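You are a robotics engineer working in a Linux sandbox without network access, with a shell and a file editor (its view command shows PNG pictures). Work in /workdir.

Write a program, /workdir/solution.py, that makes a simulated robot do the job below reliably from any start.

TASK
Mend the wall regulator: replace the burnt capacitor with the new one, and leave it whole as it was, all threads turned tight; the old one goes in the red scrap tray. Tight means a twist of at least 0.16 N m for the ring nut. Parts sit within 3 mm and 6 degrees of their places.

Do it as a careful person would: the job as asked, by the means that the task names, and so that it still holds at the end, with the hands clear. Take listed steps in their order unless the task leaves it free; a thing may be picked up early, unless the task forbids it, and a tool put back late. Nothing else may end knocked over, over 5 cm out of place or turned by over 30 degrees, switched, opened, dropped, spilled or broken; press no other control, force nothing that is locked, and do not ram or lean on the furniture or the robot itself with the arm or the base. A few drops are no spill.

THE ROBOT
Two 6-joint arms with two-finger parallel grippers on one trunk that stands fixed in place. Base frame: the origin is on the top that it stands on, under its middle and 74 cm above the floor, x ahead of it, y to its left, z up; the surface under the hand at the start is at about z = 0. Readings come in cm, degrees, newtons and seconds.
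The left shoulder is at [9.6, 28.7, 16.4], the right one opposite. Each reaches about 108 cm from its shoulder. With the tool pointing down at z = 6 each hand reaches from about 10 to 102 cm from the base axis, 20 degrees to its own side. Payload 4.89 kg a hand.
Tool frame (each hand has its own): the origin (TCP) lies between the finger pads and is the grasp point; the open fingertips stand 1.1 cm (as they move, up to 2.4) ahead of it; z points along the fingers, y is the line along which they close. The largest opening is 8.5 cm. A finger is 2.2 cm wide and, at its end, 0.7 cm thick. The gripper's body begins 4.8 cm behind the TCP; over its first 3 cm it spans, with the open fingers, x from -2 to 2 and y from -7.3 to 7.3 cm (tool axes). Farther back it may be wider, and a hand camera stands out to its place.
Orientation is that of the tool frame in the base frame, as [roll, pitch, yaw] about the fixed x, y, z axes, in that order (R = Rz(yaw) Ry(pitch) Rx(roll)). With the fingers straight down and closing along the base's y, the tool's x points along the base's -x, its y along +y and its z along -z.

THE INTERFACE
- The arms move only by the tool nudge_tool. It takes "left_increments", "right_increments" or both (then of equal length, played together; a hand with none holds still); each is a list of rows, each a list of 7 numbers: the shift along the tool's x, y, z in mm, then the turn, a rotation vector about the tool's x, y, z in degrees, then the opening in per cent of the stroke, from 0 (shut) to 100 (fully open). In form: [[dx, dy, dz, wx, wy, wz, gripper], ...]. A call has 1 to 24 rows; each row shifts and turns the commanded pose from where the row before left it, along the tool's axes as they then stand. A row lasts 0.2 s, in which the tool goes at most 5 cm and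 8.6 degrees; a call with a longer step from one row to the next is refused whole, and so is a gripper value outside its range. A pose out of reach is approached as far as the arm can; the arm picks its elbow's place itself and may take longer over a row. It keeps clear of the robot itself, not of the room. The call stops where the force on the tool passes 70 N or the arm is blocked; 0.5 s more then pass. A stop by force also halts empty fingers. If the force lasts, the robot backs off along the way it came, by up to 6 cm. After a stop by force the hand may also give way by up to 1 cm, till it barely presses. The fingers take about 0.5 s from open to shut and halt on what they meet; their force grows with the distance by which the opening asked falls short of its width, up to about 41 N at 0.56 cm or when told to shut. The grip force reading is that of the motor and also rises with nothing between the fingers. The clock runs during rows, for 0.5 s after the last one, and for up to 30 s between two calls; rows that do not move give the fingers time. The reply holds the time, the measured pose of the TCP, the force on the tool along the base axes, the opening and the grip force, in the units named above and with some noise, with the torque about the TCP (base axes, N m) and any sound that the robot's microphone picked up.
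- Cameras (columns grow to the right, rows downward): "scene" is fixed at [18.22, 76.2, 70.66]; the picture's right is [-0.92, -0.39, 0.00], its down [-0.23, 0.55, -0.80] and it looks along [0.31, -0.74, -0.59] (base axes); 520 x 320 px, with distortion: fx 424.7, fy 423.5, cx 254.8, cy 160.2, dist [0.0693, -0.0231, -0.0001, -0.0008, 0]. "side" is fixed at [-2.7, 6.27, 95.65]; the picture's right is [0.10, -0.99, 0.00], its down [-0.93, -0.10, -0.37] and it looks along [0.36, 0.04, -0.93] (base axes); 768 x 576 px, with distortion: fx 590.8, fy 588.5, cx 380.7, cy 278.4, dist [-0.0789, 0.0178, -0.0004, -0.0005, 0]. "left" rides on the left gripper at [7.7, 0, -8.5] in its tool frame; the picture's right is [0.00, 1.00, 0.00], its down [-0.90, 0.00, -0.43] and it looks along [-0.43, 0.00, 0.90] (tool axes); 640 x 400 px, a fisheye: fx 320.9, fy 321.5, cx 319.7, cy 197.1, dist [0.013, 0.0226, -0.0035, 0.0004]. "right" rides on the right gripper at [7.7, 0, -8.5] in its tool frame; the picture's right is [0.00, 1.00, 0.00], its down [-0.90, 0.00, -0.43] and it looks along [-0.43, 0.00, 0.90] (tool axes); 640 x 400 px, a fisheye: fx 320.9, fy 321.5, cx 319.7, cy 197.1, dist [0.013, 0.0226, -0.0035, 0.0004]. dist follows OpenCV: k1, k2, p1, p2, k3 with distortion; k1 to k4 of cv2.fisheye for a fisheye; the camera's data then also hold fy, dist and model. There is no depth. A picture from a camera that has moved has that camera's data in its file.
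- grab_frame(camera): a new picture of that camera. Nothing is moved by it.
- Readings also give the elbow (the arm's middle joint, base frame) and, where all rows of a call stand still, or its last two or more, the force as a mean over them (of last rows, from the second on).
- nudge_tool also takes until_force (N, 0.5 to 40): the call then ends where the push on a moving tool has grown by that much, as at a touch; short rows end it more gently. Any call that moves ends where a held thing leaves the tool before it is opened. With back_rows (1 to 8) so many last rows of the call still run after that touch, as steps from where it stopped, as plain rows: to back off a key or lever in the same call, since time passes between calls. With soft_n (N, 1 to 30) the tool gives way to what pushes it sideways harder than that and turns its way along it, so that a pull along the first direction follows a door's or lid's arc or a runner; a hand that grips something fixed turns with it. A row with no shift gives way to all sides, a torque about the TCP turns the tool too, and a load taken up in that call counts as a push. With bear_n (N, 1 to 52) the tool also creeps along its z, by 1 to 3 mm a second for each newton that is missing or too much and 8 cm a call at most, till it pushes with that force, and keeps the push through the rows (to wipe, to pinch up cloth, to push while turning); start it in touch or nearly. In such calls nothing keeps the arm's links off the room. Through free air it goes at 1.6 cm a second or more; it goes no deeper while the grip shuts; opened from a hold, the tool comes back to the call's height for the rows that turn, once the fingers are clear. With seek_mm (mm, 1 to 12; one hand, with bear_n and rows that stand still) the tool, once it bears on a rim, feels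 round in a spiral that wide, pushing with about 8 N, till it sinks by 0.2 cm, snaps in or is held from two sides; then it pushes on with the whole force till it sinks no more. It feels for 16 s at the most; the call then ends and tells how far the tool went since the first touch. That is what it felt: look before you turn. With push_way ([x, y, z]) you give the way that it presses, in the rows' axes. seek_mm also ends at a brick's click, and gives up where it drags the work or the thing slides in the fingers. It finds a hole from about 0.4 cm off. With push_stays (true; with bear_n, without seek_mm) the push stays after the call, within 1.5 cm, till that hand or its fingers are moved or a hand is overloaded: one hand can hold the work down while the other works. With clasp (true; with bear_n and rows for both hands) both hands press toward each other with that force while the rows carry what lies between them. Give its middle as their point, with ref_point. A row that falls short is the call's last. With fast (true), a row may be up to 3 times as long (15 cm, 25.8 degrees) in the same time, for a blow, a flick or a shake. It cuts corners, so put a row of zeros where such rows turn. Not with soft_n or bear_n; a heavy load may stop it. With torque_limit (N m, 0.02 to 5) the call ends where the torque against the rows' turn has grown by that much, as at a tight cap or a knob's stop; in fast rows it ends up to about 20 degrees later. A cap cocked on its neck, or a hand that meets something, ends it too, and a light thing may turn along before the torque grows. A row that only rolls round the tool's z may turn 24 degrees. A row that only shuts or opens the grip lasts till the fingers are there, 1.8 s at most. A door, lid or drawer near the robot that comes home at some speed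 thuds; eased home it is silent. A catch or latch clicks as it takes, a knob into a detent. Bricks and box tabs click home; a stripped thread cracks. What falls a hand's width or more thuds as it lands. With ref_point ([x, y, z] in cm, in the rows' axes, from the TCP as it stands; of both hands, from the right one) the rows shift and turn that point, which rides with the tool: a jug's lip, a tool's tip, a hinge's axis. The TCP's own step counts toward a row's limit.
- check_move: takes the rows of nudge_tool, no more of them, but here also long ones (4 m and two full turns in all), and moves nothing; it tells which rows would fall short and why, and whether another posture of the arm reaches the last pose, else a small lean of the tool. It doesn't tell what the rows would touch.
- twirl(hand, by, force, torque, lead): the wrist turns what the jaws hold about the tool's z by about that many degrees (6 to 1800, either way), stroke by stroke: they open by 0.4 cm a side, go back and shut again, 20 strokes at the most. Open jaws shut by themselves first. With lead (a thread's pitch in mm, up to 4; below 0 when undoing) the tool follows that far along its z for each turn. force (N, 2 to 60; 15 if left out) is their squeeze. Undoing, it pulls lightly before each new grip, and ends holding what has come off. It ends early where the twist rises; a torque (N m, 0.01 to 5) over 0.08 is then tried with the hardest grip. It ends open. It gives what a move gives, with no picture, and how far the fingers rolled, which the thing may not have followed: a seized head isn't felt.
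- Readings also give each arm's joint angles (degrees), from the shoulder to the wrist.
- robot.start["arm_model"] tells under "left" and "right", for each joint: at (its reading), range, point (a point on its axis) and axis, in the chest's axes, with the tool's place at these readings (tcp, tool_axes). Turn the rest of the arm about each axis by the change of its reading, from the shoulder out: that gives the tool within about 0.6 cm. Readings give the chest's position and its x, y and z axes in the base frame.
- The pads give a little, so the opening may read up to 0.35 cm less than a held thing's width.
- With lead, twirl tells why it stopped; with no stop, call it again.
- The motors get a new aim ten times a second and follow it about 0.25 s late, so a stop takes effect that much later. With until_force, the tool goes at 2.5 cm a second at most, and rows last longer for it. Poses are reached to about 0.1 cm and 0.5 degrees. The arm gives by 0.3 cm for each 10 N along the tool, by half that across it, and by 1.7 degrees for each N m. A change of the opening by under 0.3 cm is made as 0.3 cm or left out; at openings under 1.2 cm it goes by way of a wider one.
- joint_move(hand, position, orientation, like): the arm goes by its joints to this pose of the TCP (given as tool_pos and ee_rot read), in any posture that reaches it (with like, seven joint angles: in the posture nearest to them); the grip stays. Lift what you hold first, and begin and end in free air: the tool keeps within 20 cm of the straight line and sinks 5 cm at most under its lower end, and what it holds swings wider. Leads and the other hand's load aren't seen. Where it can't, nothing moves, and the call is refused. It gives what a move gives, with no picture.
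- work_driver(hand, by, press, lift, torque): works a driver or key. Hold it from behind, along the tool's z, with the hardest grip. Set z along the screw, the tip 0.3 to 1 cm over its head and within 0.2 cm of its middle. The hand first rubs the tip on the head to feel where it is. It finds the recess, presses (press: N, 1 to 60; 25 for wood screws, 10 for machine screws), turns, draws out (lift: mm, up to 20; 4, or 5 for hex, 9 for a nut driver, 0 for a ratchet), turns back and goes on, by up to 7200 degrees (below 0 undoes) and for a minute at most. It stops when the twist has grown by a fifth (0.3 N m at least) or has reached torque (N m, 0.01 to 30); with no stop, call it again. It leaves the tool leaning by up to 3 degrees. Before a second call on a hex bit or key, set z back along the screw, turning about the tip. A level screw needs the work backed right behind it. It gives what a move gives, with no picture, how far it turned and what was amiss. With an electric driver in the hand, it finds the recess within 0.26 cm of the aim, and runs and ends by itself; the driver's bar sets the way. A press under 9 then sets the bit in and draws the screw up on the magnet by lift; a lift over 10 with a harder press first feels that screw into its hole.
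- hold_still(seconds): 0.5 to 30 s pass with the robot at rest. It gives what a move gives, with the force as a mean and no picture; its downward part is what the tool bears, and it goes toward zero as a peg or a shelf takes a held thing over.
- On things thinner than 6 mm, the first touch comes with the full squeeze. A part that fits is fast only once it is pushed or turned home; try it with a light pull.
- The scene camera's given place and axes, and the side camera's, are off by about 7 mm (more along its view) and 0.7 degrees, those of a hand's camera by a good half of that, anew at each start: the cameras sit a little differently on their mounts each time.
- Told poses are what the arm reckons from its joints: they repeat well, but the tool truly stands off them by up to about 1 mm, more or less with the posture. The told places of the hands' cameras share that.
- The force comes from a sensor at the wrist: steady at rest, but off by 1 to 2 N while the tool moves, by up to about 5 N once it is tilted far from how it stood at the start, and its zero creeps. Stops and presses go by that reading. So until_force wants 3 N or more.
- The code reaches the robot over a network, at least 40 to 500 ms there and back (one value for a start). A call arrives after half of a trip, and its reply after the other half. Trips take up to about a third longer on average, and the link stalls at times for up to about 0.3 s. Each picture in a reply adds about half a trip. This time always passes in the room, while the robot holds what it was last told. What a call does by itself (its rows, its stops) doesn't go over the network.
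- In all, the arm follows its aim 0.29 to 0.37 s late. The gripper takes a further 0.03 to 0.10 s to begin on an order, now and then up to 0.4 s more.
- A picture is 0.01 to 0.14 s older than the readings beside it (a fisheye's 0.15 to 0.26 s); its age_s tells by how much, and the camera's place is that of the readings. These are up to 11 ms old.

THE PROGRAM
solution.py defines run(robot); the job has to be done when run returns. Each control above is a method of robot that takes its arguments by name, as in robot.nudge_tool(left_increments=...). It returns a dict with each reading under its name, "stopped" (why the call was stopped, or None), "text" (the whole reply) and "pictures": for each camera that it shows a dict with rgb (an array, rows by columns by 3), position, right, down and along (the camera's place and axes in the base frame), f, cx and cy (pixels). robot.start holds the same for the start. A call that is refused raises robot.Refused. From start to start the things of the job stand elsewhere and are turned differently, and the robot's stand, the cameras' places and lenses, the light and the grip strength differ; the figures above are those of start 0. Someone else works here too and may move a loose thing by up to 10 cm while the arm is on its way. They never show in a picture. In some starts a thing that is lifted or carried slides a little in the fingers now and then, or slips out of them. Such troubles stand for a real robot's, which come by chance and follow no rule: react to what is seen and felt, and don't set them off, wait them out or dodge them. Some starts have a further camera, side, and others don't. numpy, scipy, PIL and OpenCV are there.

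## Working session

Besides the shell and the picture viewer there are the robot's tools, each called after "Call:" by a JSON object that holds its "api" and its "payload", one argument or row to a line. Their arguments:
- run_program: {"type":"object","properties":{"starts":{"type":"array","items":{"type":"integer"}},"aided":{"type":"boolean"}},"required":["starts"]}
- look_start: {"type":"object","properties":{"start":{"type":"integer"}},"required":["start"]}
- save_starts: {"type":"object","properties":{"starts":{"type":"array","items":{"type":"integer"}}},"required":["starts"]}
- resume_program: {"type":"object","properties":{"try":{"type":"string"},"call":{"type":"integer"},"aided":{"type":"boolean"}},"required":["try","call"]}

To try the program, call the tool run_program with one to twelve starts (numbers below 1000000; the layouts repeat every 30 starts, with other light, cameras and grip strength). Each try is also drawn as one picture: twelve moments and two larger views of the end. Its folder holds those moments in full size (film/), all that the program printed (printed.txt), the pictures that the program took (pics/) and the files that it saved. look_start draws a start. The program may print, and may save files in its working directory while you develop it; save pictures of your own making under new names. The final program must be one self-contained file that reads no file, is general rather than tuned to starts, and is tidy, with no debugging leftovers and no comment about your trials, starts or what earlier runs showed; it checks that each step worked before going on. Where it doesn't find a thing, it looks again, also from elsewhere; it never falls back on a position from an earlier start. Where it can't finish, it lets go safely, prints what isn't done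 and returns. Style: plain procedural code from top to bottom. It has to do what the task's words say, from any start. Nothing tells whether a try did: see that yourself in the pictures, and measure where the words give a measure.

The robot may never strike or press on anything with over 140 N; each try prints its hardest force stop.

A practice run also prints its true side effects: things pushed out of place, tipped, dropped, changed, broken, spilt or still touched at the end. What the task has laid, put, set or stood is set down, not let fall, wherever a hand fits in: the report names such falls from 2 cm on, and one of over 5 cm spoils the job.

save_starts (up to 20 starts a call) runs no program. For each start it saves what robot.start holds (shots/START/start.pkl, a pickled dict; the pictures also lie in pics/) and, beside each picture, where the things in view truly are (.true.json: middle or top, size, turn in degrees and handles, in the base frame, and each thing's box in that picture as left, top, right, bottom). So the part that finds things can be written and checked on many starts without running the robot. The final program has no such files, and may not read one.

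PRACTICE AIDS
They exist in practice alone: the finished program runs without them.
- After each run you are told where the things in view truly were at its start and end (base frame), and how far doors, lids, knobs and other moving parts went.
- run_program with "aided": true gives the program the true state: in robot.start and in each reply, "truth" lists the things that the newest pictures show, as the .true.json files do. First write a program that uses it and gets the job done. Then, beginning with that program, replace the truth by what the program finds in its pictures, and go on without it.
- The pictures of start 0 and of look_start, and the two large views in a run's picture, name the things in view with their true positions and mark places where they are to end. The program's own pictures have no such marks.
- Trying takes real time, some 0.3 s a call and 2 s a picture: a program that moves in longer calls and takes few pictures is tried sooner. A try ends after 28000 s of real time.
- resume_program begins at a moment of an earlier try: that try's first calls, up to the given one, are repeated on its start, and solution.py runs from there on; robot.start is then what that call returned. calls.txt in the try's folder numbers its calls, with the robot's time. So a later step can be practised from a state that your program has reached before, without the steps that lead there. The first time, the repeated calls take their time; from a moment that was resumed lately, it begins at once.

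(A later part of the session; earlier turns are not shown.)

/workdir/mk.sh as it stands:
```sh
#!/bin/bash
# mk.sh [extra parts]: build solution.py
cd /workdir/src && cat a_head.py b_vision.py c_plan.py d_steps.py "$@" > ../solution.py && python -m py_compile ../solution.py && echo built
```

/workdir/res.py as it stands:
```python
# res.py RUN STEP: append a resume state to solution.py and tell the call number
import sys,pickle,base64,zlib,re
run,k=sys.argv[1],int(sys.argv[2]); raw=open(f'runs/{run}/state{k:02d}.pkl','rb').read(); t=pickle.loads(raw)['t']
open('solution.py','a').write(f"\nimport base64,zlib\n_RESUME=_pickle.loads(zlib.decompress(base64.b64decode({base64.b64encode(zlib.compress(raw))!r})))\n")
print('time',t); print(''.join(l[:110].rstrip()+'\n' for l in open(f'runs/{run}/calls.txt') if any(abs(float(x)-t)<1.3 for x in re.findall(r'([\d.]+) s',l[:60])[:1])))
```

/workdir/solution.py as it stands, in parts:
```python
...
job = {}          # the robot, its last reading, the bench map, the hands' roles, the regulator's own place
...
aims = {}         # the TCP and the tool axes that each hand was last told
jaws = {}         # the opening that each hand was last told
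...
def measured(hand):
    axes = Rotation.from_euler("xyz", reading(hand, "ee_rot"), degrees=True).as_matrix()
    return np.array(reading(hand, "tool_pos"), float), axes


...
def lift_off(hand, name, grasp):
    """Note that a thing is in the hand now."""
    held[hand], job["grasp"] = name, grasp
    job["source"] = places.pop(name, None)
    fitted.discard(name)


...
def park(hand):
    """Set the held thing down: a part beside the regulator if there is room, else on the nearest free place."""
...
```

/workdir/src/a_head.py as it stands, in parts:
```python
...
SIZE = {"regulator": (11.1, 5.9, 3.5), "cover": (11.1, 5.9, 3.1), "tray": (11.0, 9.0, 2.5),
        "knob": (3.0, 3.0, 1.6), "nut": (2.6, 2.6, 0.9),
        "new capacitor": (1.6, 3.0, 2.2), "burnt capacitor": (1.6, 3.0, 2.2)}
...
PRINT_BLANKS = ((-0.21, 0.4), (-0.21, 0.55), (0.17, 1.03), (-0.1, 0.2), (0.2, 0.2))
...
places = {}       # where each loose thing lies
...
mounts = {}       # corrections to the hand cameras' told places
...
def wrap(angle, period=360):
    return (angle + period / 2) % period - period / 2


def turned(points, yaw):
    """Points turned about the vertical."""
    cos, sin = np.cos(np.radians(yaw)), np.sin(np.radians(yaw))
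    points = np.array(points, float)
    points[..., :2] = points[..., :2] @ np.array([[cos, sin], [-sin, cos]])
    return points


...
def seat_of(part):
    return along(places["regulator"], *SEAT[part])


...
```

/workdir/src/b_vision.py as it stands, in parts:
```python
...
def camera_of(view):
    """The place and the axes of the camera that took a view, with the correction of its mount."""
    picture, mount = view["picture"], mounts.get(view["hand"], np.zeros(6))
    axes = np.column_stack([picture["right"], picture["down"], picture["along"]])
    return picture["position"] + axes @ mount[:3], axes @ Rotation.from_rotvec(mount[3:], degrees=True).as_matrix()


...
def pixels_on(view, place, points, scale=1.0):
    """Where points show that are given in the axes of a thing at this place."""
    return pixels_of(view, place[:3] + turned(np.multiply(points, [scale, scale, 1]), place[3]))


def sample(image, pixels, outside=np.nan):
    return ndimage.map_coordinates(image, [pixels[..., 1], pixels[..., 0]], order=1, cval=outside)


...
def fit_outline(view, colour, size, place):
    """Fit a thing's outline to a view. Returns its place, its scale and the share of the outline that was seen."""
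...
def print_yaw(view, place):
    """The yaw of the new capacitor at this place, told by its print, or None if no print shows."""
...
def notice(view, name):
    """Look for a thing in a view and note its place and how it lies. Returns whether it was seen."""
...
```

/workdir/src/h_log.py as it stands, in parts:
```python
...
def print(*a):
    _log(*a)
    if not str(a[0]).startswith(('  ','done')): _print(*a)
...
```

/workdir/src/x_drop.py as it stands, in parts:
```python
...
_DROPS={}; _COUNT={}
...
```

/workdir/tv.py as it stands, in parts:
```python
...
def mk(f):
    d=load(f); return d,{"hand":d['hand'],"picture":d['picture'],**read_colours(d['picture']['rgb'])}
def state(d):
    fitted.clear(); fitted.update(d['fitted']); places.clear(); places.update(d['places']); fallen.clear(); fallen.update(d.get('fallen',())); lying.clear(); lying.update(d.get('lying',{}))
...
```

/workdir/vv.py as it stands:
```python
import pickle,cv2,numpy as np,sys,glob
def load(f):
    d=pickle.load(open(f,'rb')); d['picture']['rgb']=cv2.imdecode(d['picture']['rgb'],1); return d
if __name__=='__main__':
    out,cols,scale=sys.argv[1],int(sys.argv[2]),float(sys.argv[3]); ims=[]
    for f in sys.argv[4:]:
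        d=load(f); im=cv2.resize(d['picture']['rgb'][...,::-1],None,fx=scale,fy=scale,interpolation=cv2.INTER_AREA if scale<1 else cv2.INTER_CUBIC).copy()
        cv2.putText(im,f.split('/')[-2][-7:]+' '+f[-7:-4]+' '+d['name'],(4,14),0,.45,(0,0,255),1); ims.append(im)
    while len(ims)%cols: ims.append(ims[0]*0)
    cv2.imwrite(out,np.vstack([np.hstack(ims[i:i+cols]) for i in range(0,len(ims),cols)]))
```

```bash
cd /workdir && for r in 045 046 047 048; do echo $r; grep -e ' view ' -e 'set_jaws<pinch' runs/${r}_start92/log.txt | cut -c1-140; done
```

```text
045
   view 1 cover [34.08, 13.03, 0.0, 70.9] (11.1, 6.3, 6.0) ('truth', [34.1, 12.8, 3.2], -109.0, 33)
   view 2 cover [34.07, 13.14, 0.0, 70.82] (11.1, 6.3, 6.0) ('truth', [34.1, 12.8, 3.2], -109.0, 33)
      t230 r set_jaws<pinch<close_on n1 [34.06, 13.19, 3.32, 251.0, 0.0] F [0.2, -0.3, 0.5] Tz 0.01 w 6.59 43.2  
   view 3 cover [37.23, -8.09, 0.0, 70.63]  ('truth', [37.2, -8.2, 1.6], 70.0, 0)
046
   view 1 cover [32.94, 12.6, 0.0, -119.93] (11.1, 6.3, 6.0) ('truth', [32.8, 12.6, 2.6], -120.0, 9)
   view 2 cover [32.85, 12.53, 0.0, -119.66] (11.1, 6.3, 6.0) ('truth', [32.8, 12.6, 2.6], -120.0, 9)
      t231 r set_jaws<pinch<close_on n1 [32.84, 12.47, 3.38, 240.4, 0.1] F [0.2, 0.2, 0.4] Tz 0.02 w 5.92 44.0  
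   view 3 cover [36.46, -8.09, 0.0, -104.85]  ('truth', [36.5, -8.2, 1.6], -105.0, 0)
047
   view 1 cover NOT SEEN  ('truth', [39.8, 7.0, 2.1], -131.0, 174)
   view 2 cover [39.76, 7.11, 0.0, 49.47] (11.1, 5.9, 3.1) ('truth', [39.8, 7.0, 2.1], -131.0, 174)
   view 3 cover [39.69, 6.99, 0.0, 48.64] (11.1, 5.9, 3.1) ('truth', [39.8, 7.0, 2.1], -131.0, 174)
   view 4 cover [39.78, 7.13, 0.0, 48.89] (11.1, 5.9, 3.1) ('truth', [39.8, 7.0, 2.1], -131.0, 174)
      t241 r set_jaws<pinch<close_on n1 [39.79, 7.14, 2.79, 228.7, -0.1] F [0.2, 0.1, 3.9] Tz 0.01 w 5.88 43.7  
   view 5 cover [36.42, -8.09, 0.0, 60.54] (11.1, 5.9, 3.1) ('truth', [36.4, -8.2, 1.6], -120.0, 180)
      t272 l set_jaws<pinch<close_on n1 [35.93, -9.16, 2.51, 60.32, -53.9] F [-1.8, -2.4, 13.9] Tz 0.15 w 5.88 42.2  
      t284 l set_jaws<pinch<roll_over n1 [35.94, -8.85, 7.73, 60.76, -55.3] F [1.7, -1.8, 0.8] Tz 0.32 w 5.88 43.5  
   view 6 cover [36.43, -8.04, 0.0, 61.08]  ('truth', [36.4, -8.1, 1.6], 61.0, 0)
048
   view 1 cover NOT SEEN  ('truth', [40.6, 8.7, 1.6], -107.0, 180)
   view 2 cover [40.58, 8.88, 0.0, 73.49] (11.1, 5.9, 3.1) ('truth', [40.6, 8.7, 1.6], -107.0, 180)
   view 3 cover [40.62, 8.8, 0.0, 73.57] (11.1, 5.9, 3.1) ('truth', [40.6, 8.7, 1.6], -107.0, 180)
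   view 4 cover [40.62, 8.83, 0.0, 73.58] (11.1, 5.9, 3.1) ('truth', [40.6, 8.7, 1.6], -107.0, 180)
      t241 r set_jaws<pinch<close_on n1 [40.69, 8.86, 2.77, 253.7, -0.0] F [0.1, 0.3, 2.5] Tz 0.0 w 5.88 43.5  
   view 5 cover [38.0, -8.05, 0.0, 89.86] (11.1, 5.9, 3.1) ('truth', [38.0, -8.1, 1.6], -90.0, 180)
      t271 r set_jaws<pinch<close_on n1 [38.03, -9.02, 2.53, 89.98, -54.1] F [0.2, -1.3, 12.3] Tz -0.15 w 5.88 42.8  
      t283 r set_jaws<pinch<roll_over n1 [38.0, -8.88, 7.69, 89.9, -54.6] F [-1.4, 1.5, 0.8] Tz -0.21 w 5.88 43.2  
   view 6 cover [38.05, -8.01, 0.0, 90.02]  ('truth', [38.0, -8.1, 1.6], 90.0, 0)
```

```bash
cd /workdir && cat > src/x_go.py <<'EOF'

# ================================================================ harness: go on with the lifted cover
_lift=lift_cover
def lift_cover():
    if 'x' in _H: return _lift()
    _H['x']=1; hand='right'; aims[hand]=measured(hand); jaws[hand]=0; lift_off(hand,'cover',(0,0)); park(hand)
_look=look
def look(hand,name,yaw):
    if job['reading']['time_s']>1500: raise SystemExit
    return _look(hand,name,yaw)
EOF
./mk.sh h_log.py x_drop.py x_go.py; python res.py 039_start92 3 >/dev/null; cat >> solution.py <<'EOF'
_DROPS.update({('nut',1):dict(at=1),('cover',2):dict(at=1),
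 ('burnt capacitor',1):dict(off=(0,0)),('burnt capacitor',2):dict(off=(-.5,1.2)),('new capacitor',1):dict(at=1),('knob',1):dict(at=1)})
EOF
python -m py_compile solution.py
```

```text
built
```

Call:
{"api": "resume_program", "payload": {
  "try": "039_start92",
  "call": 113,
  "aided": true
}}

```text
start 92: the program ran to its end; ended at 872 s after 407 calls; force stops 0; side effects: none; picture: runs/049_start92/film.png
truly, at the start (base frame, cm): regulator base middle [32.4, 12.7, 2.8], turned -106.0 degrees; new capacitor middle [31.0, -2.4, 1.1], turned -44.0 degrees; regulator cover middle [32.4, 12.7, 1.9], turned -106.0 degrees; ring nut middle [31.8, 10.6, 3.9], turned -106.0 degrees; speed knob middle [31.8, 10.6, 5.4], turned -106.0 degrees; red scrap tray top [16.9, 9.8, 0.4], turned 79.0 degrees; regulator leaflet middle [55.6, 8.0, 13.3], turned -87.0 degrees; scrap tray middle [16.9, 9.8, 1.3], turned 79.0 degrees
truly, at the end (base frame, cm): regulator base middle [32.4, 12.7, 2.8], turned -105.0 degrees; new capacitor middle [33.0, 14.9, 1.9], turned -105.0 degrees; regulator cover middle [32.5, 12.7, 1.9], turned -105.0 degrees; ring nut middle [31.9, 10.6, 3.9], turned -11.0 degrees; speed knob middle [31.9, 10.6, 5.4], turned -105.0 degrees; burnt capacitor middle [16.9, 10.4, 1.5], turned -99.0 degrees; red scrap tray top [16.9, 9.8, 0.4], turned 79.0 degrees; regulator leaflet middle [55.6, 8.0, 13.3], turned -87.0 degrees
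INJECTED drop of burnt capacitor [ 3.300e+01  1.490e+01  9.800e+00  2.545e+02 -1.000e-01]
put the burnt capacitor in the tray: the burnt capacitor slipped out of the right hand
INJECTED drop of burnt capacitor [ 3.420e+01  1.510e+01  9.800e+00  2.533e+02 -1.000e-01]
put the burnt capacitor in the tray: the burnt capacitor slipped out of the right hand
put the burnt capacitor in the tray: the burnt capacitor slipped out of the right hand
INJECTED drop of new capacitor [ 3.290e+01  1.490e+01  9.900e+00  1.646e+02 -1.000e-01]
seat the new capacitor: the new capacitor slipped out of the right hand
INJECTED drop of cover [ 3.240e+01  1.270e+01  9.800e+00  2.546e+02 -1.000e-01]
put the cover on: the cover slipped out of the right hand
put the cover on: the fingers met something above the cover
tighten the ring nut: the nut slipped out of the right hand
INJECTED drop of knob [3.190e+01 1.070e+01 9.100e+00 2.551e+02 2.000e-01]
push the knob on: the knob slipped out of the right hand
real seconds 698 cpu 32
```

```bash
cd /workdir && grep -e ' view [0-9]' -e '^[a-zA-Z]' -e twirl -e 'left the tool' -e skew runs/049_start92/log.txt | cut -c1-150
```

```text
done: lift the cover off
   view 1 tray [16.91, 9.87, 0.0, 79.4]  ('truth', [16.9, 9.8, 0.4], 79.0, None)
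   view 2 regulator [32.39, 12.79, 0.0, -105.4]  ('truth', [32.4, 12.7, 2.8], -106.0, 0)
INJECTED drop of burnt capacitor [ 3.300e+01  1.490e+01  9.800e+00  2.545e+02 -1.000e-01]
put the burnt capacitor in the tray: the burnt capacitor slipped out of the right hand
   view 3 burnt capacitor [32.87, 14.97, 0.8, -107.89]  ('truth', [33.0, 14.9, 1.9], -107.0, 0)
   view 4 tray [16.89, 9.88, 0.0, 79.43]  ('truth', [16.9, 9.8, 0.4], 79.0, None)
   view 4 burnt capacitor [33.0, 15.03, 0.8, -104.63]  ('truth', [33.0, 14.9, 1.9], -107.0, 0)
   view 5 burnt capacitor [32.92, 14.95, 0.8, -106.76]  ('truth', [33.0, 14.9, 1.9], -107.0, 0)
INJECTED drop of burnt capacitor [ 3.420e+01  1.510e+01  9.800e+00  2.533e+02 -1.000e-01]
put the burnt capacitor in the tray: the burnt capacitor slipped out of the right hand
   view 6 burnt capacitor [33.94, 15.33, 0.8, 253.08] (2.2, 3.0, 1.6) ('truth', [33.9, 15.1, 2.5], -107.0, 0)
   view 7 tray [16.89, 9.88, 0.0, 79.42]  ('truth', [16.9, 9.8, 0.4], 79.0, None)
   view 7 burnt capacitor [34.7, 15.68, 0.8, -105.43]  ('truth', [33.9, 15.1, 2.5], -107.0, 0)
   view 8 burnt capacitor [33.9, 15.35, 0.8, -106.75]  ('truth', [33.9, 15.1, 2.5], -107.0, 0)
      t292 r glide<glide<carry n14 [28.19, 13.48, 9.66, 224.5, 0.4] F [0.6, -0.2, -0.1] Tz 0.03 w 0.0 36.0 STOP stopped in row 6 (right hand): the hel
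put the burnt capacitor in the tray: the burnt capacitor slipped out of the right hand
   view 9 burnt capacitor [32.78, 14.58, 0.8, -106.9] (2.2, 3.0, 1.6) ('truth', [31.0, 13.2, 2.2], -89.0, 29)
   view 10 burnt capacitor [31.04, 13.22, 0.8, 89.57] (2.2, 3.0, 1.6) ('truth', [31.0, 13.2, 2.2], -89.0, 29)
   view 11 tray [16.89, 9.89, 0.0, 79.34]  ('truth', [16.9, 9.8, 0.4], 79.0, None)
   view 11 burnt capacitor [29.86, 13.33, 0.8, 81.08] (2.2, 3.0, 1.6) ('truth', [31.0, 13.2, 2.2], -89.0, 29)
   view 12 burnt capacitor [30.96, 12.9, 0.8, 90.66]  ('truth', [31.0, 13.2, 2.2], -89.0, 29)
   view 13 tray [16.89, 9.86, 0.0, 79.47]  ('truth', [16.9, 9.8, 0.4], 79.0, None)
   view 13 burnt capacitor [16.88, 10.5, 0.4, 81.74]  ('truth', [16.9, 10.4, 1.5], -99.0, 0)
done: put the burnt capacitor in the tray
   view 14 regulator [32.32, 12.79, 0.0, -105.24]  ('truth', [32.3, 12.7, 2.8], -105.0, 0)
   view 15 new capacitor [31.0, -2.32, 0.0, -43.73]  ('truth', [31.0, -2.4, 1.1], -44.0, 0)
INJECTED drop of new capacitor [ 3.290e+01  1.490e+01  9.900e+00  1.646e+02 -1.000e-01]
seat the new capacitor: the new capacitor slipped out of the right hand
   view 16 new capacitor [33.67, 12.2, 0.8, -121.83]  ('truth', [33.7, 12.1, 1.9], -122.0, 0)
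   view 17 new capacitor [33.66, 12.17, 0.8, -122.01]  ('truth', [33.7, 12.1, 1.9], -122.0, 0)
   view 18 new capacitor [27.55, -5.04, 0.0, -105.21]  ('truth', [27.6, -5.1, 1.1], -105.0, 0)
   view 19 regulator [32.31, 12.76, 0.0, -105.28]  ('truth', [32.3, 12.7, 2.8], -105.0, 0)
   view 20 new capacitor [27.56, -5.01, 0.0, -104.79]  ('truth', [27.6, -5.1, 1.1], -105.0, 0)
done: seat the new capacitor
   view 21 regulator [32.32, 12.74, 0.0, -105.25]  ('truth', [32.3, 12.7, 2.8], -105.0, 0)
   view 22 cover [36.49, -7.91, 0.0, -105.47]  ('truth', [36.5, -8.0, 1.6], -106.0, 0)
INJECTED drop of cover [ 3.240e+01  1.270e+01  9.800e+00  2.546e+02 -1.000e-01]
put the cover on: the cover slipped out of the right hand
   view 23 cover [32.45, 13.0, 0.0, -106.9]  ('truth', [32.4, 12.7, 2.2], -107.0, 1)
   view 24 cover [32.48, 13.02, 0.0, -106.88]  ('truth', [32.4, 12.7, 2.2], -107.0, 1)
   view 25 cover [30.44, -6.73, 0.0, -105.28]  ('truth', [30.4, -6.8, 1.6], -105.0, 0)
   view 26 regulator [32.3, 12.83, 0.0, -105.25]  ('truth', [32.3, 12.7, 2.8], -105.0, 0)
   view 27 cover [30.46, -6.76, 0.0, -105.27]  ('truth', [30.4, -6.8, 1.6], -105.0, 0)
put the cover on: the fingers met something above the cover
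   view 28 regulator [32.31, 12.81, 0.0, -105.25]  ('truth', [32.3, 12.7, 2.8], -105.0, 0)
   view 29 cover [31.79, -11.71, 0.0, -105.76]  ('truth', [31.8, -11.8, 1.6], -106.0, 0)
   view 30 cover [31.8, -11.72, 0.0, -105.79]  ('truth', [31.8, -11.8, 1.6], -106.0, 0)
done: put the cover on
   view 31 regulator [32.35, 12.74, 0.0, -104.98]  ('truth', [32.3, 12.7, 2.8], -105.0, 0)
   view 32 regulator [32.4, 12.73, 0.0, -105.23]  ('truth', [32.4, 12.7, 2.8], -105.0, 0)
   view 33 nut [38.02, 2.54, 0.0, -105.67]  ('truth', [38.0, 2.4, 0.5], -80.0, 0)
      t538 r glide<glide<carry n9 [35.01, 6.54, 7.94, 311.6, -0.4] F [-0.1, -0.3, -0.1] Tz 0.01 w 0.0 34.8 STOP stopped in row 6 (right hand): the hel
tighten the ring nut: the nut slipped out of the right hand
   view 34 nut [36.26, 4.71, 0.0, -132.4]  ('truth', [36.3, 4.6, 0.5], -51.0, 0)
   view 35 nut [36.24, 4.78, 0.0, -132.4]  ('truth', [36.3, 4.6, 0.5], -51.0, 0)
   view 36 nut [36.63, 1.12, 0.0, -105.23]  ('truth', [36.7, 1.0, 0.5], -25.0, 0)
   view 37 regulator [32.37, 12.79, 0.0, -104.92]  ('truth', [32.4, 12.7, 2.8], -105.0, 0)
   view 38 regulator [32.42, 12.74, 0.0, -104.99]  ('truth', [32.4, 12.7, 2.8], -105.0, 0)
   view 39 nut [36.67, 1.05, 0.0, -105.23]  ('truth', [36.7, 1.0, 0.5], -25.0, 0)
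      t688 r twirl rolled 168.0 raised 0.06 [31.9, 10.54, 6.26, 170.9, 0.0] F [0.3, -0.2, -0.8] Tz 0.0 w 3.84 0.1  ['fingers rolled: 168.0', 'strokes:
      t713 r twirl rolled 123.0 raised 0.01 [31.85, 10.64, 6.21, 243.2, 0.1] F [0.0, -0.5, -0.2] Tz 0.02 w 3.8 0.0 STOP the twist at the wrist rose to
      t736 r twirl rolled 58.0 raised -0.02 [31.83, 10.63, 6.16, 305.9, -0.2] F [0.4, -0.5, 0.1] Tz 0.02 w 3.84 0.1 STOP the twist at the wrist rose t
      t756 r twirl rolled 0.0 raised -0.02 [31.82, 10.64, 6.16, 335.91, -0.4] F [0.0, -0.5, 0.1] Tz 0.03 w 3.84 0.0 STOP the twist at the wrist rose t
      t775 r twirl rolled 0.0 raised -0.02 [31.85, 10.61, 6.15, 334.41, -0.6] F [0.1, -0.4, -0.2] Tz 0.03 w 3.84 0.0 STOP the twist at the wrist rose 
done: tighten the ring nut
   view 40 regulator [32.49, 12.8, 0.0, -104.66]  ('truth', [32.5, 12.8, 2.8], -105.0, 0)
   view 41 knob [26.05, 2.59, 0.0, -105.6]  ('truth', [26.1, 2.5, 0.8], -106.0, 0)
INJECTED drop of knob [3.190e+01 1.070e+01 9.100e+00 2.551e+02 2.000e-01]
push the knob on: the knob slipped out of the right hand
   view 42 knob [31.84, 10.73, 4.6, -107.78]  ('truth', [31.9, 10.6, 5.5], -108.0, 0)
   view 43 knob [31.87, 10.72, 4.6, -107.55]  ('truth', [31.9, 10.6, 5.5], -108.0, 0)
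   view 44 knob [27.45, 2.44, 0.0, -104.86]  ('truth', [27.4, 2.3, 0.8], -105.0, 0)
   view 45 regulator [32.46, 12.83, 0.0, -104.64]  ('truth', [32.4, 12.7, 2.8], -105.0, 0)
   view 46 knob [27.46, 2.45, 0.0, -104.86]  ('truth', [27.4, 2.3, 0.8], -105.0, 0)
   view 47 regulator [32.45, 12.82, 0.0, -104.67]  ('truth', [32.4, 12.7, 2.8], -105.0, 0)
   skew 0.5347790907177341
   view 48 regulator [32.45, 12.83, 0.0, -104.7]  ('truth', [32.4, 12.7, 2.8], -105.0, 0)
   skew -0.08382819993465773
done: push the knob on
done: put the regulator back
   view 49 tray [16.89, 9.87, 0.0, 79.45]  ('truth', [16.9, 9.8, 0.4], 79.0, None)
   view 49 burnt capacitor [16.87, 10.51, 0.4, 81.46]  ('truth', [16.9, 10.4, 1.5], -99.0, 0)
done: make sure of the scrap
done: draw the hands clear
real seconds 698 cpu 32
```

View /workdir/runs/049_start92/film.png

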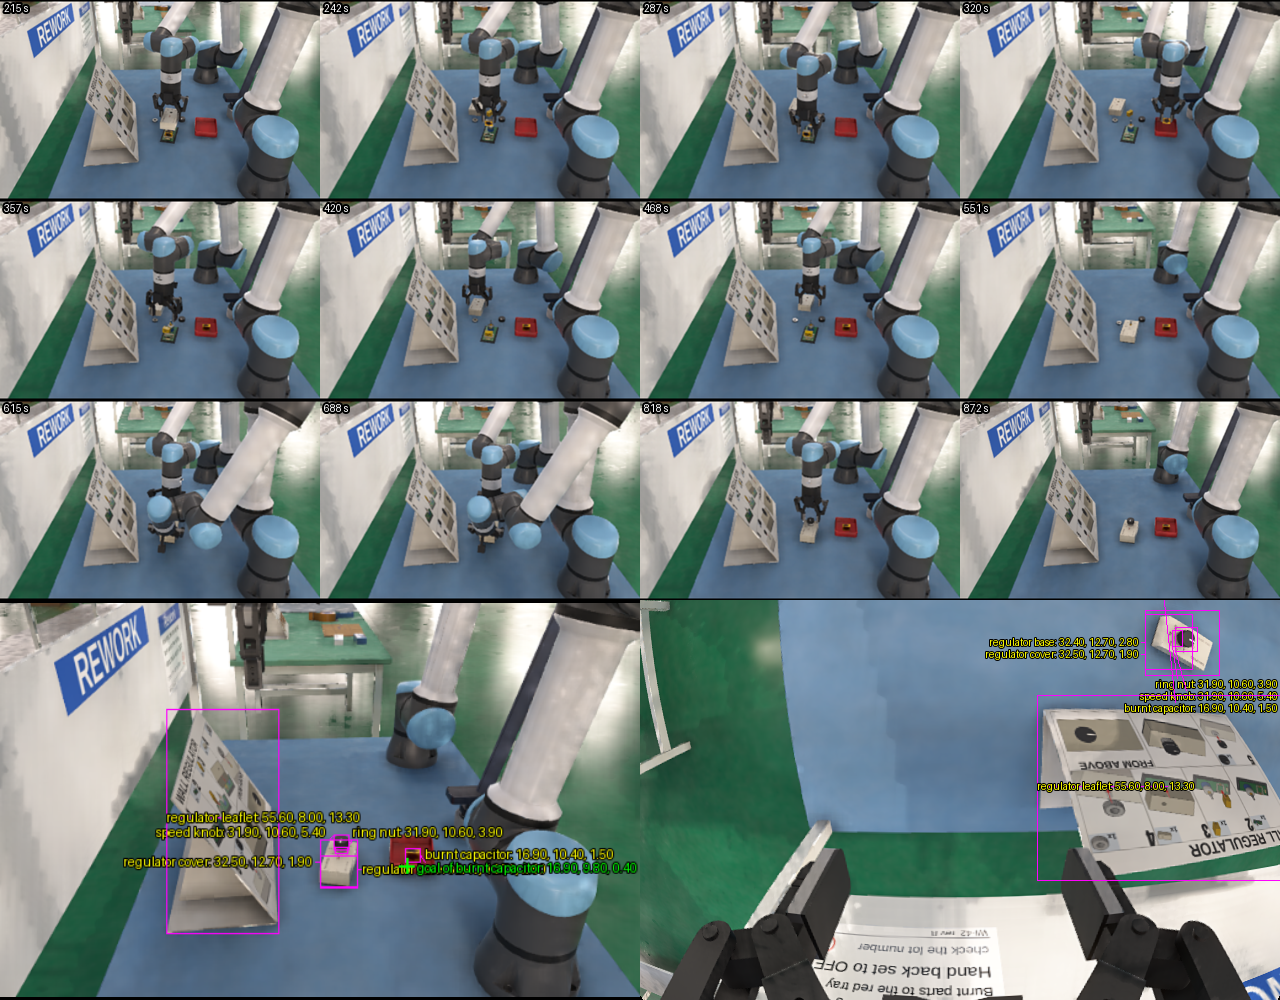

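```bash
cd /workdir && ./mk.sh && awk 'length>120{print FILENAME":"FNR": "$0}' src/[a-d]_*.py; python -m pyflakes solution.py 2>&1 | head; cat dry.py
```

```text
built
src/b_vision.py:215:         return sample(view["yellow"][1], pixels_on(view, place, [(*spot, SIZE["new capacitor"][2]) for spot in spots]), 0.0)
src/b_vision.py:278:             if level == 0 and support < 0.75 and share_of(view, colour, place, rim + 0.6 * outward + size[2] * UP) > 0.25:
src/b_vision.py:306:         return np.concatenate([edge_errors(view, edges, place) for view, edges in traced] + [MOUNT_STIFFNESS * values[:6]])
src/c_plan.py:34:         view = view_from(hand, viewpoints(hand, aim, yaw + (0, 100, -100)[misses % 3], (height, height + 6, height + 13)))
src/c_plan.py:97:         spare = np.min([room[cells(points + turned([shift, 0], yaw))] - radius for shift, radius in needs_room(name)], 0)
src/d_steps.py:329:     return [np.array([*along(tray, shift, 0.4)[:3], tray[3] + turn]) for shift in (0, 1.2, -1.2) for turn in (0, 90, 180, 270)]
python3.13: No module named pyflakes
import sys,pickle,time,io,contextlib,numpy as np,traceback,glob,cv2
from scipy.spatial.transform import Rotation
from lay import things
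from vv import load
SRC=''.join(open('src/'+f).read() for f in ('a_head.py','b_vision.py','c_plan.py','d_steps.py'))
NAMES={"regulator":"regulator base","cover":"regulator cover","tray":"red scrap tray","knob":"speed knob","nut":"ring nut","new capacitor":"new capacitor","burnt capacitor":"burnt capacitor"}
def tplace(t):
    if 'top' in t: return np.array([*t['top'][:2],0,t['yaw']],float)
    return np.array([*t['centre'][:2],t['foot_top_z'][0],t['yaw']],float)
class Fake:
    class Refused(Exception): pass
    def __init__(s,n,g):
        s.start=pickle.load(open(f'shots/{n}/start.pkl','rb')); s.r={k:v for k,v in s.start.items() if k!='pictures'}; s.g=g; s.t=0; s.n=0; s.least=9; s.where=''
    def check_move(s,**k): return {'text':'every row is in reach'}
    def twirl(s,hand,**k):
        s.r=dict(s.r,stopped='the twist at the wrist rose to the torque asked for'); s.r['fingers rolled']=3; s.r[hand+'_gripper_width']=3.4; s.t+=15; return s.r
    def nudge_tool(s,**k):
        h='left' if 'left_increments' in k else 'right'; rows=k[h+'_increments']; assert 1<=len(rows)<=24
        p=np.array(s.r[h+'_tool_pos'],float); R=Rotation.from_euler('xyz',s.r[h+'_ee_rot'],degrees=True).as_matrix()
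        f=sys._getframe(1); names=[]; loc={}
        while f: names.append(f.f_code.co_name); loc.setdefault(f.f_code.co_name,f.f_locals); f=f.f_back
        g=s.g; r=dict(s.r); r['stopped']=None; r['text']=''; s.r=r
        for w in rows:
            assert np.linalg.norm(w[:3])<=50 and (np.linalg.norm(w[3:6])<=8.6 or (abs(w[5])<=24 and np.hypot(w[3],w[4])<1e-6)),w
            assert 0<=w[6]<=100
            p=p+R@np.array(w[:3])/10; R=R@Rotation.from_rotvec(w[3:6],degrees=True).as_matrix(); s.t+=max(.2,np.linalg.norm(w[:3])/25 if 'until_force' in k else 0)
            r[h+'_tool_pos']=p.tolist(); r[h+'_ee_rot']=Rotation.from_matrix(R).as_euler('xyz',degrees=True).tolist(); g['job']['reading']=r
            o=g['OTHER'][h]; c=g['clearance'](h,g['pose_of'](h),g['arm_shape'](o,g['pose_of'](o))[0],True)
            if c<s.least and s.t>12: s.least=c; s.where=(h,names[1:5],g['pose_of'](h).round())
        s.t+=.9
        if rows[-1][6]>0: r[h+'_gripper_width']=rows[-1][6]*.0853
        elif 'close_on' in loc: r[h+'_gripper_width']=loc['close_on']['width']
        elif 'steady' in loc: r[h+'_gripper_width']=5.9
        elif 'roll_over' in loc and 'width' in loc['roll_over'] and 'bring' not in loc: r[h+'_gripper_width']=loc['roll_over']['width']
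        elif 'regrip_nut' in loc: r[h+'_gripper_width']=2.6
        elif 'press_home' in loc: r[h+'_gripper_width']=0
        if 'feel_down' in loc and names[2] in('set_down','insert','press_home'):
            r['stopped']='touch'; r[h+'_tool_pos'][2]=loc[names[2]]['goal'][2]
        if 'wind' in loc and 'tighten_nut' in loc and g['job']['nut raised']<.08: r['stopped']='torque'
        if 'bear_n' in k: r['text']='heard: snap'
        return r
def setup(n):
    g={}; exec(SRC,g); T=things(n); rob=Fake(n,g)
    vs=[load(f) for f in sorted(glob.glob(glob.glob(f'runs/02[789]_start{n+30}')[0]+'/view*.pkl'))]
    vs=[{"hand":d['hand'],"picture":d['picture'],**g['read_colours'](d['picture']['rgb'])} for d in vs]
    mb=g['map_bench']; g['map_bench']=lambda v:mb(vs)
    def take_view(h): rob.n+=1; rob.t+=.5; return {'hand':h}
    def notice(view,name):
        if name not in g['places']: g['places'][name]=tplace(T[NAMES[name]])
        return True
    g.update(take_view=take_view,notice=notice,knob_skew=lambda v:0,fit_mount=lambda v:g['mounts'].__setitem__(v[0]['hand'],np.zeros(6)))
    return g,rob
def one(n):
    g,rob=setup(n); log=[]
    lo=g['lift_off']; sd=g['set_down']
    def lift_off(h,name,grasp): log.append(f"{h[0]}:{name[:3]}"+(f"{grasp}" if grasp[1] and name!='knob' else '')); lo(h,name,grasp)
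    def set_down(h,place): log.append('>'+str(np.round(place[[0,1,3]]).astype(int).tolist()).replace(' ','')); sd(h,place)
    g['lift_off']=lift_off; g['set_down']=set_down
    t=time.time(); buf=io.StringIO()
    with contextlib.redirect_stdout(buf): g['run'](rob)
    bad=[l for l in buf.getvalue().split('\n') if l and not l.startswith('done')]
    print(n,f'cpu {time.time()-t:.0f} sim {rob.t:.0f} pics {rob.n} least {rob.least:.1f}',rob.where if rob.least<-.3 else '',' '.join(log).replace(', ',',').replace(' >','>') if V else len(log),bad[:3] or '',flush=True)
V='-v' in sys.argv
if __name__=='__main__':
  for n in ([int(a) for a in sys.argv[1:] if a!='-v'] or range(30)):
    try: one(n)
    except Exception: print(n); traceback.print_exc(); break
```

```bash
cd /workdir && cat > tn.py <<'EOF'
from tv import *
for f in sorted(glob.glob('runs/0[234]*/view*.pkl')):
    d=pickle.load(open(f,'rb'))
    if d['name']=='regulator' and 'new capacitor' in d['fitted'] and 'cover' not in d['fitted'] and d.get('mounts'):
        d,v=mk(f); state(d); mounts.clear(); mounts.update(d['mounts'])
        if not notice(v,'regulator'): print(f,'no'); continue
        n='new capacitor'; p,s,sup=fit_outline(v,'yellow',SIZE[n],seat_of(n))
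        print(f,np.round(turned((p-seat_of(n))[:2],-p[3]),2),round(wrap(p[3]-seat_of(n)[3]),1),round(s,2),round(sup,2),round(wrap((print_yaw(v,p) or 999)-p[3])))
EOF
python tn.py
```

```text
runs/030_start62/view016.pkl [ 0.01 -0.  ] 0.3 1.03 0.79 0
runs/031_start29/view016.pkl [0.03 0.06] 1.2 1.0 0.79 -180
runs/031_start63/view019.pkl [0.01 0.03] 0.2 1.01 0.88 0
runs/031_start64/view017.pkl [0.01 0.11] 0.1 1.03 0.9 -180
runs/031_start70/view022.pkl [-0.03  0.04] 0.1 1.02 0.88 0
runs/034_start60/view017.pkl [-0.04  0.04] -0.4 1.01 0.88 0
runs/036_start60/view005.pkl [-0.04  0.02] -0.3 1.02 0.76 0
runs/049_start92/view021.pkl [ 0.02 -0.01] -0.7 1.02 0.79 0
runs/049_start92/view026.pkl [0.05 0.11] 0.6 1.02 0.9 0
runs/049_start92/view028.pkl [0.03 0.06] 0.9 1.0 0.95 0
```

```bash
cd /workdir && cat > tp.py <<'EOF'
from tv import *
ims=[]
for f in sys.argv[1:]:
    d,v=mk(f); state(d); mounts.clear(); mounts.update(d['mounts']); n='new capacitor'
    if n in fitted: notice(v,'regulator'); p=fit_outline(v,'yellow',SIZE[n],seat_of(n))[0]
    else: notice(v,n); p=places[n]
    g=np.stack(np.mgrid[-1.3:1.3:130j,-2:2:200j],-1); pts=np.concatenate([g,np.full((130,200,1),2.2)],-1)
    px=pixels_on(v,p,pts).astype(np.float32); im=cv2.remap(d['picture']['rgb'][...,::-1].copy(),px[...,0],px[...,1],cv2.INTER_CUBIC)
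    L=lambda spots: sample(v['yellow'][1],pixels_on(v,p,[(*s,2.2) for s in spots]),0.)
    for s in PRINT_BLANKS: cv2.circle(im,(int((s[1]+2)*50),int((s[0]+1.3)*50)),2,(0,0,255),-1); cv2.circle(im,(int((2-s[1])*50),int((1.3-s[0])*50)),2,(255,0,0),-1)
    im=cv2.resize(im,None,fx=1.6,fy=1.6); cv2.putText(im,f[5:16]+f[-7:-4]+f" {L(PRINT_BLANKS).sum()-L(-np.array(PRINT_BLANKS)).sum():.2f}",(2,14),0,.5,(255,255,255),1); ims.append(im)
while len(ims)%4: ims.append(ims[0]*0)
cv2.imwrite('v/t.png',np.vstack([np.hstack(ims[i:i+4]) for i in range(0,len(ims),4)]))
EOF
grep -h -e 'view.*new capacitor' runs/031_start29/log.txt runs/031_start64/log.txt runs/031_start63/log.txt runs/031_start70/log.txt | cut -c1-100
python tp.py runs/030_start62/view01[56].pkl runs/031_start29/view01[56].pkl runs/031_start63/view01[89].pkl runs/031_start64/view01[67].pkl runs/031_start70/view02[12].pkl runs/049_start92/view02[01].pkl
```

```text
   view 1 new capacitor [33.3, 12.6, 0.0, 40.12]  
   view 15 new capacitor [33.39, 12.42, 0.0, 40.03]  
   view 1 new capacitor [17.71, 12.5, 0.0, 131.25]  
   view 16 new capacitor [18.21, 12.53, 0.0, 131.16]  
   view 1 new capacitor [9.43, 18.6, 0.0, 75.95]  
   view 16 new capacitor [9.84, 18.55, 0.0, 75.04]  
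   view 18 new capacitor [12.54, -10.89, 0.0, 135.59]  
   view 1 new capacitor [7.04, 9.15, 0.0, 157.96]  
   view 16 new capacitor [7.18, 9.09, 0.0, 158.09]  
   view 18 new capacitor [33.68, -17.26, 0.0, -135.89]  
   view 20 new capacitor [30.34, -21.61, 0.0, -133.82]  
   view 21 new capacitor [30.37, -21.6, 0.0, -134.14]  
```

View /workdir/v/t.png

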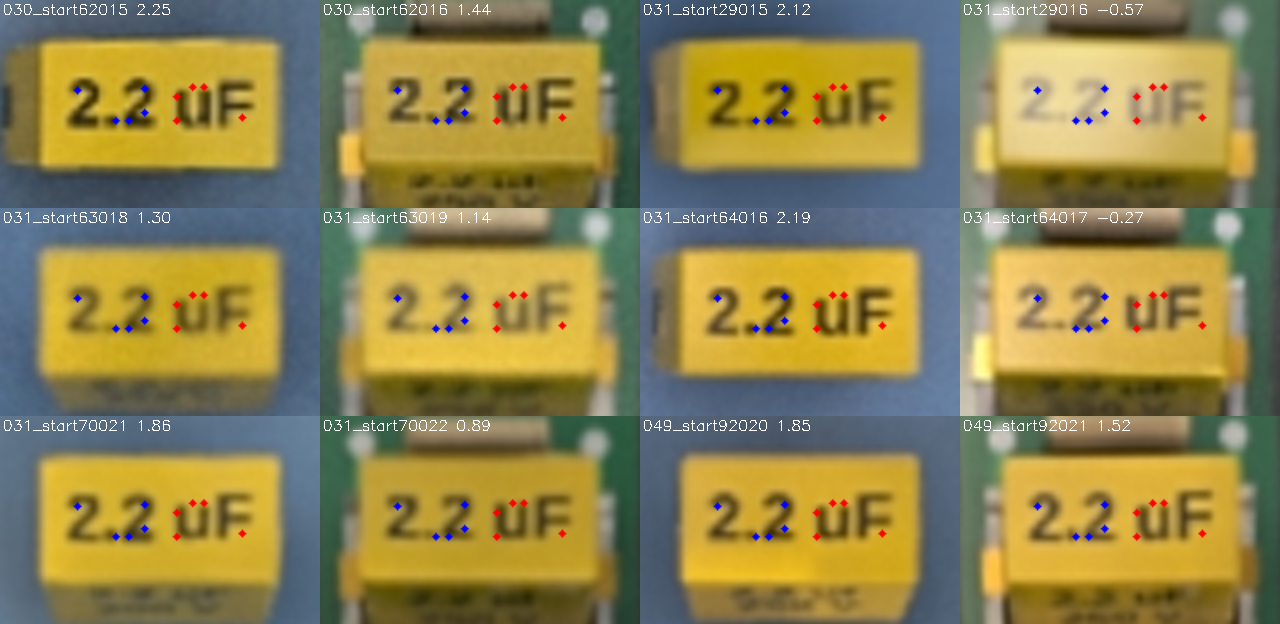

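```bash
cd /workdir && cat > tq.py <<'EOF'
from tv import *
n='new capacitor'; D=[]
U,V=np.linspace(-.55,.55,23),np.linspace(-1.25,1.25,51)
G=np.stack(np.meshgrid(U,V,indexing='ij'),-1)
for f in sorted(glob.glob('runs/0[234]*/view*.pkl')):
    d=pickle.load(open(f,'rb'))
    seated=d['name']=='regulator' and n in d['fitted'] and 'cover' not in d['fitted']
    if not (seated or d['name']==n) or not d.get('mounts'): continue
    t=d['truth'].get(n)
    if t and t['tilt']>10: continue
    d,v=mk(f); state(d); mounts.clear(); mounts.update(d['mounts'])
    if seated:
        if not notice(v,'regulator'): continue
        p=fit_outline(v,'yellow',SIZE[n],seat_of(n))[0]
    else:
        if not notice(v,n) or n in lying: continue
        p=places[n].copy()
        if t and abs(wrap(p[3]-t['yaw']))>90: p[3]+=180; print('wrong',f)
    if camera_of(v)[0][2]>23: continue
    D.append((f,sample(v['yellow'][1],pixels_on(v,p,np.dstack([G,np.full(G.shape[:2],2.2)])),0.)))
pickle.dump(D,open('v/prints.pkl','wb')); print(len(D))
EOF
python tq.py; cat > tr.py <<'EOF'
import pickle,numpy as np,cv2
from scipy import ndimage
D=pickle.load(open('v/prints.pkl','rb'))
U,V=np.linspace(-.55,.55,23),np.linspace(-1.25,1.25,51); G=np.stack(np.meshgrid(U,V,indexing='ij'),-1)
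T=[]
for f,L in D:
    ink=np.maximum(1-L/L[[0,-1]].mean(0),0); c=np.array(ndimage.center_of_mass(ink))
    T.append(ndimage.shift(ink,np.array([11,25])-c,order=1)/ink[7:16].mean())
    print(f[5:16],f[-7:-4],round(ink[8:15].mean(),2),c.round(1),end=' | ')
T=np.array(T); A=T-T[:,::-1,::-1]; m=A.mean(0); z=m/(A.std(0)+.1)
print(); zz=z.copy(); S=[]
for k in range(6):
    i,j=np.unravel_index(zz.argmin(),zz.shape); S.append((i,j)); print(round(U[i],2),round(V[j],2),m[i,j].round(2),z[i,j].round(1)); zz[max(0,i-2):i+3,max(0,j-2):j+3]=0
print(np.sort(-sum(A[:,i,j] for i,j in S)).round(1))
cv2.imwrite('v/t.png',cv2.resize(np.vstack([T.mean(0)*120,128+m*100]).clip(0,255).astype(np.uint8),None,fx=10,fy=10))
EOF
python tr.py
```

```text
28
030_start62 015 0.23 [11.4 24.5] | 030_start62 016 0.2 [11.1 25.1] | 031_start29 015 0.22 [10.8 24.6] | 031_start29 016 0.1 [11.8 26.2] | 031_start63 016 0.18 [11. 26.] | 031_start63 018 0.19 [11. 25.] | 031_start63 019 0.18 [ 9.9 24.7] | 031_start64 016 0.2 [11.5 25.2] | 031_start64 017 0.17 [10.3 23.8] | 031_start70 016 0.2 [12.4 23.7] | 031_start70 018 0.2 [10.8 24.2] | 031_start70 020 0.19 [11.  24.1] | 031_start70 021 0.21 [11.2 24.3] | 031_start70 022 0.21 [10.3 24.8] | 032_start60 038 0.18 [11.2 25. ] | 032_start60 039 0.22 [11.2 25.1] | 032_start60 045 0.18 [11.8 23.9] | 032_start60 047 0.23 [10.9 24.1] | 034_start60 017 0.21 [11.3 25. ] | 036_start60 005 0.21 [11.3 25.4] | 049_start92 015 0.2 [11.1 24.9] | 049_start92 016 0.19 [11.6 25.2] | 049_start92 017 0.2 [11.2 25.3] | 049_start92 018 0.21 [11.1 24.4] | 049_start92 020 0.23 [10.5 23.1] | 049_start92 021 0.19 [10.8 25.1] | 049_start92 026 0.19 [11.1 23.2] | 049_start92 028 0.19 [11.4 24.3] | 
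0.0 -0.6 -1.67 -5.0
0.25 1.0 -1.57 -4.9
-0.15 -0.6 -1.69 -4.9
-0.15 1.05 -1.46 -3.2
-0.15 -0.45 -0.95 -2.9
-0.2 0.3 -1.42 -2.9
[ 6.7  6.7  7.1  7.2  7.4  8.   8.3  8.4  8.5  8.5  8.6  8.7  8.8  8.9
  9.   9.1  9.1  9.1  9.2  9.3  9.4  9.5  9.6  9.9  9.9 10.  10.1 10.6]
```

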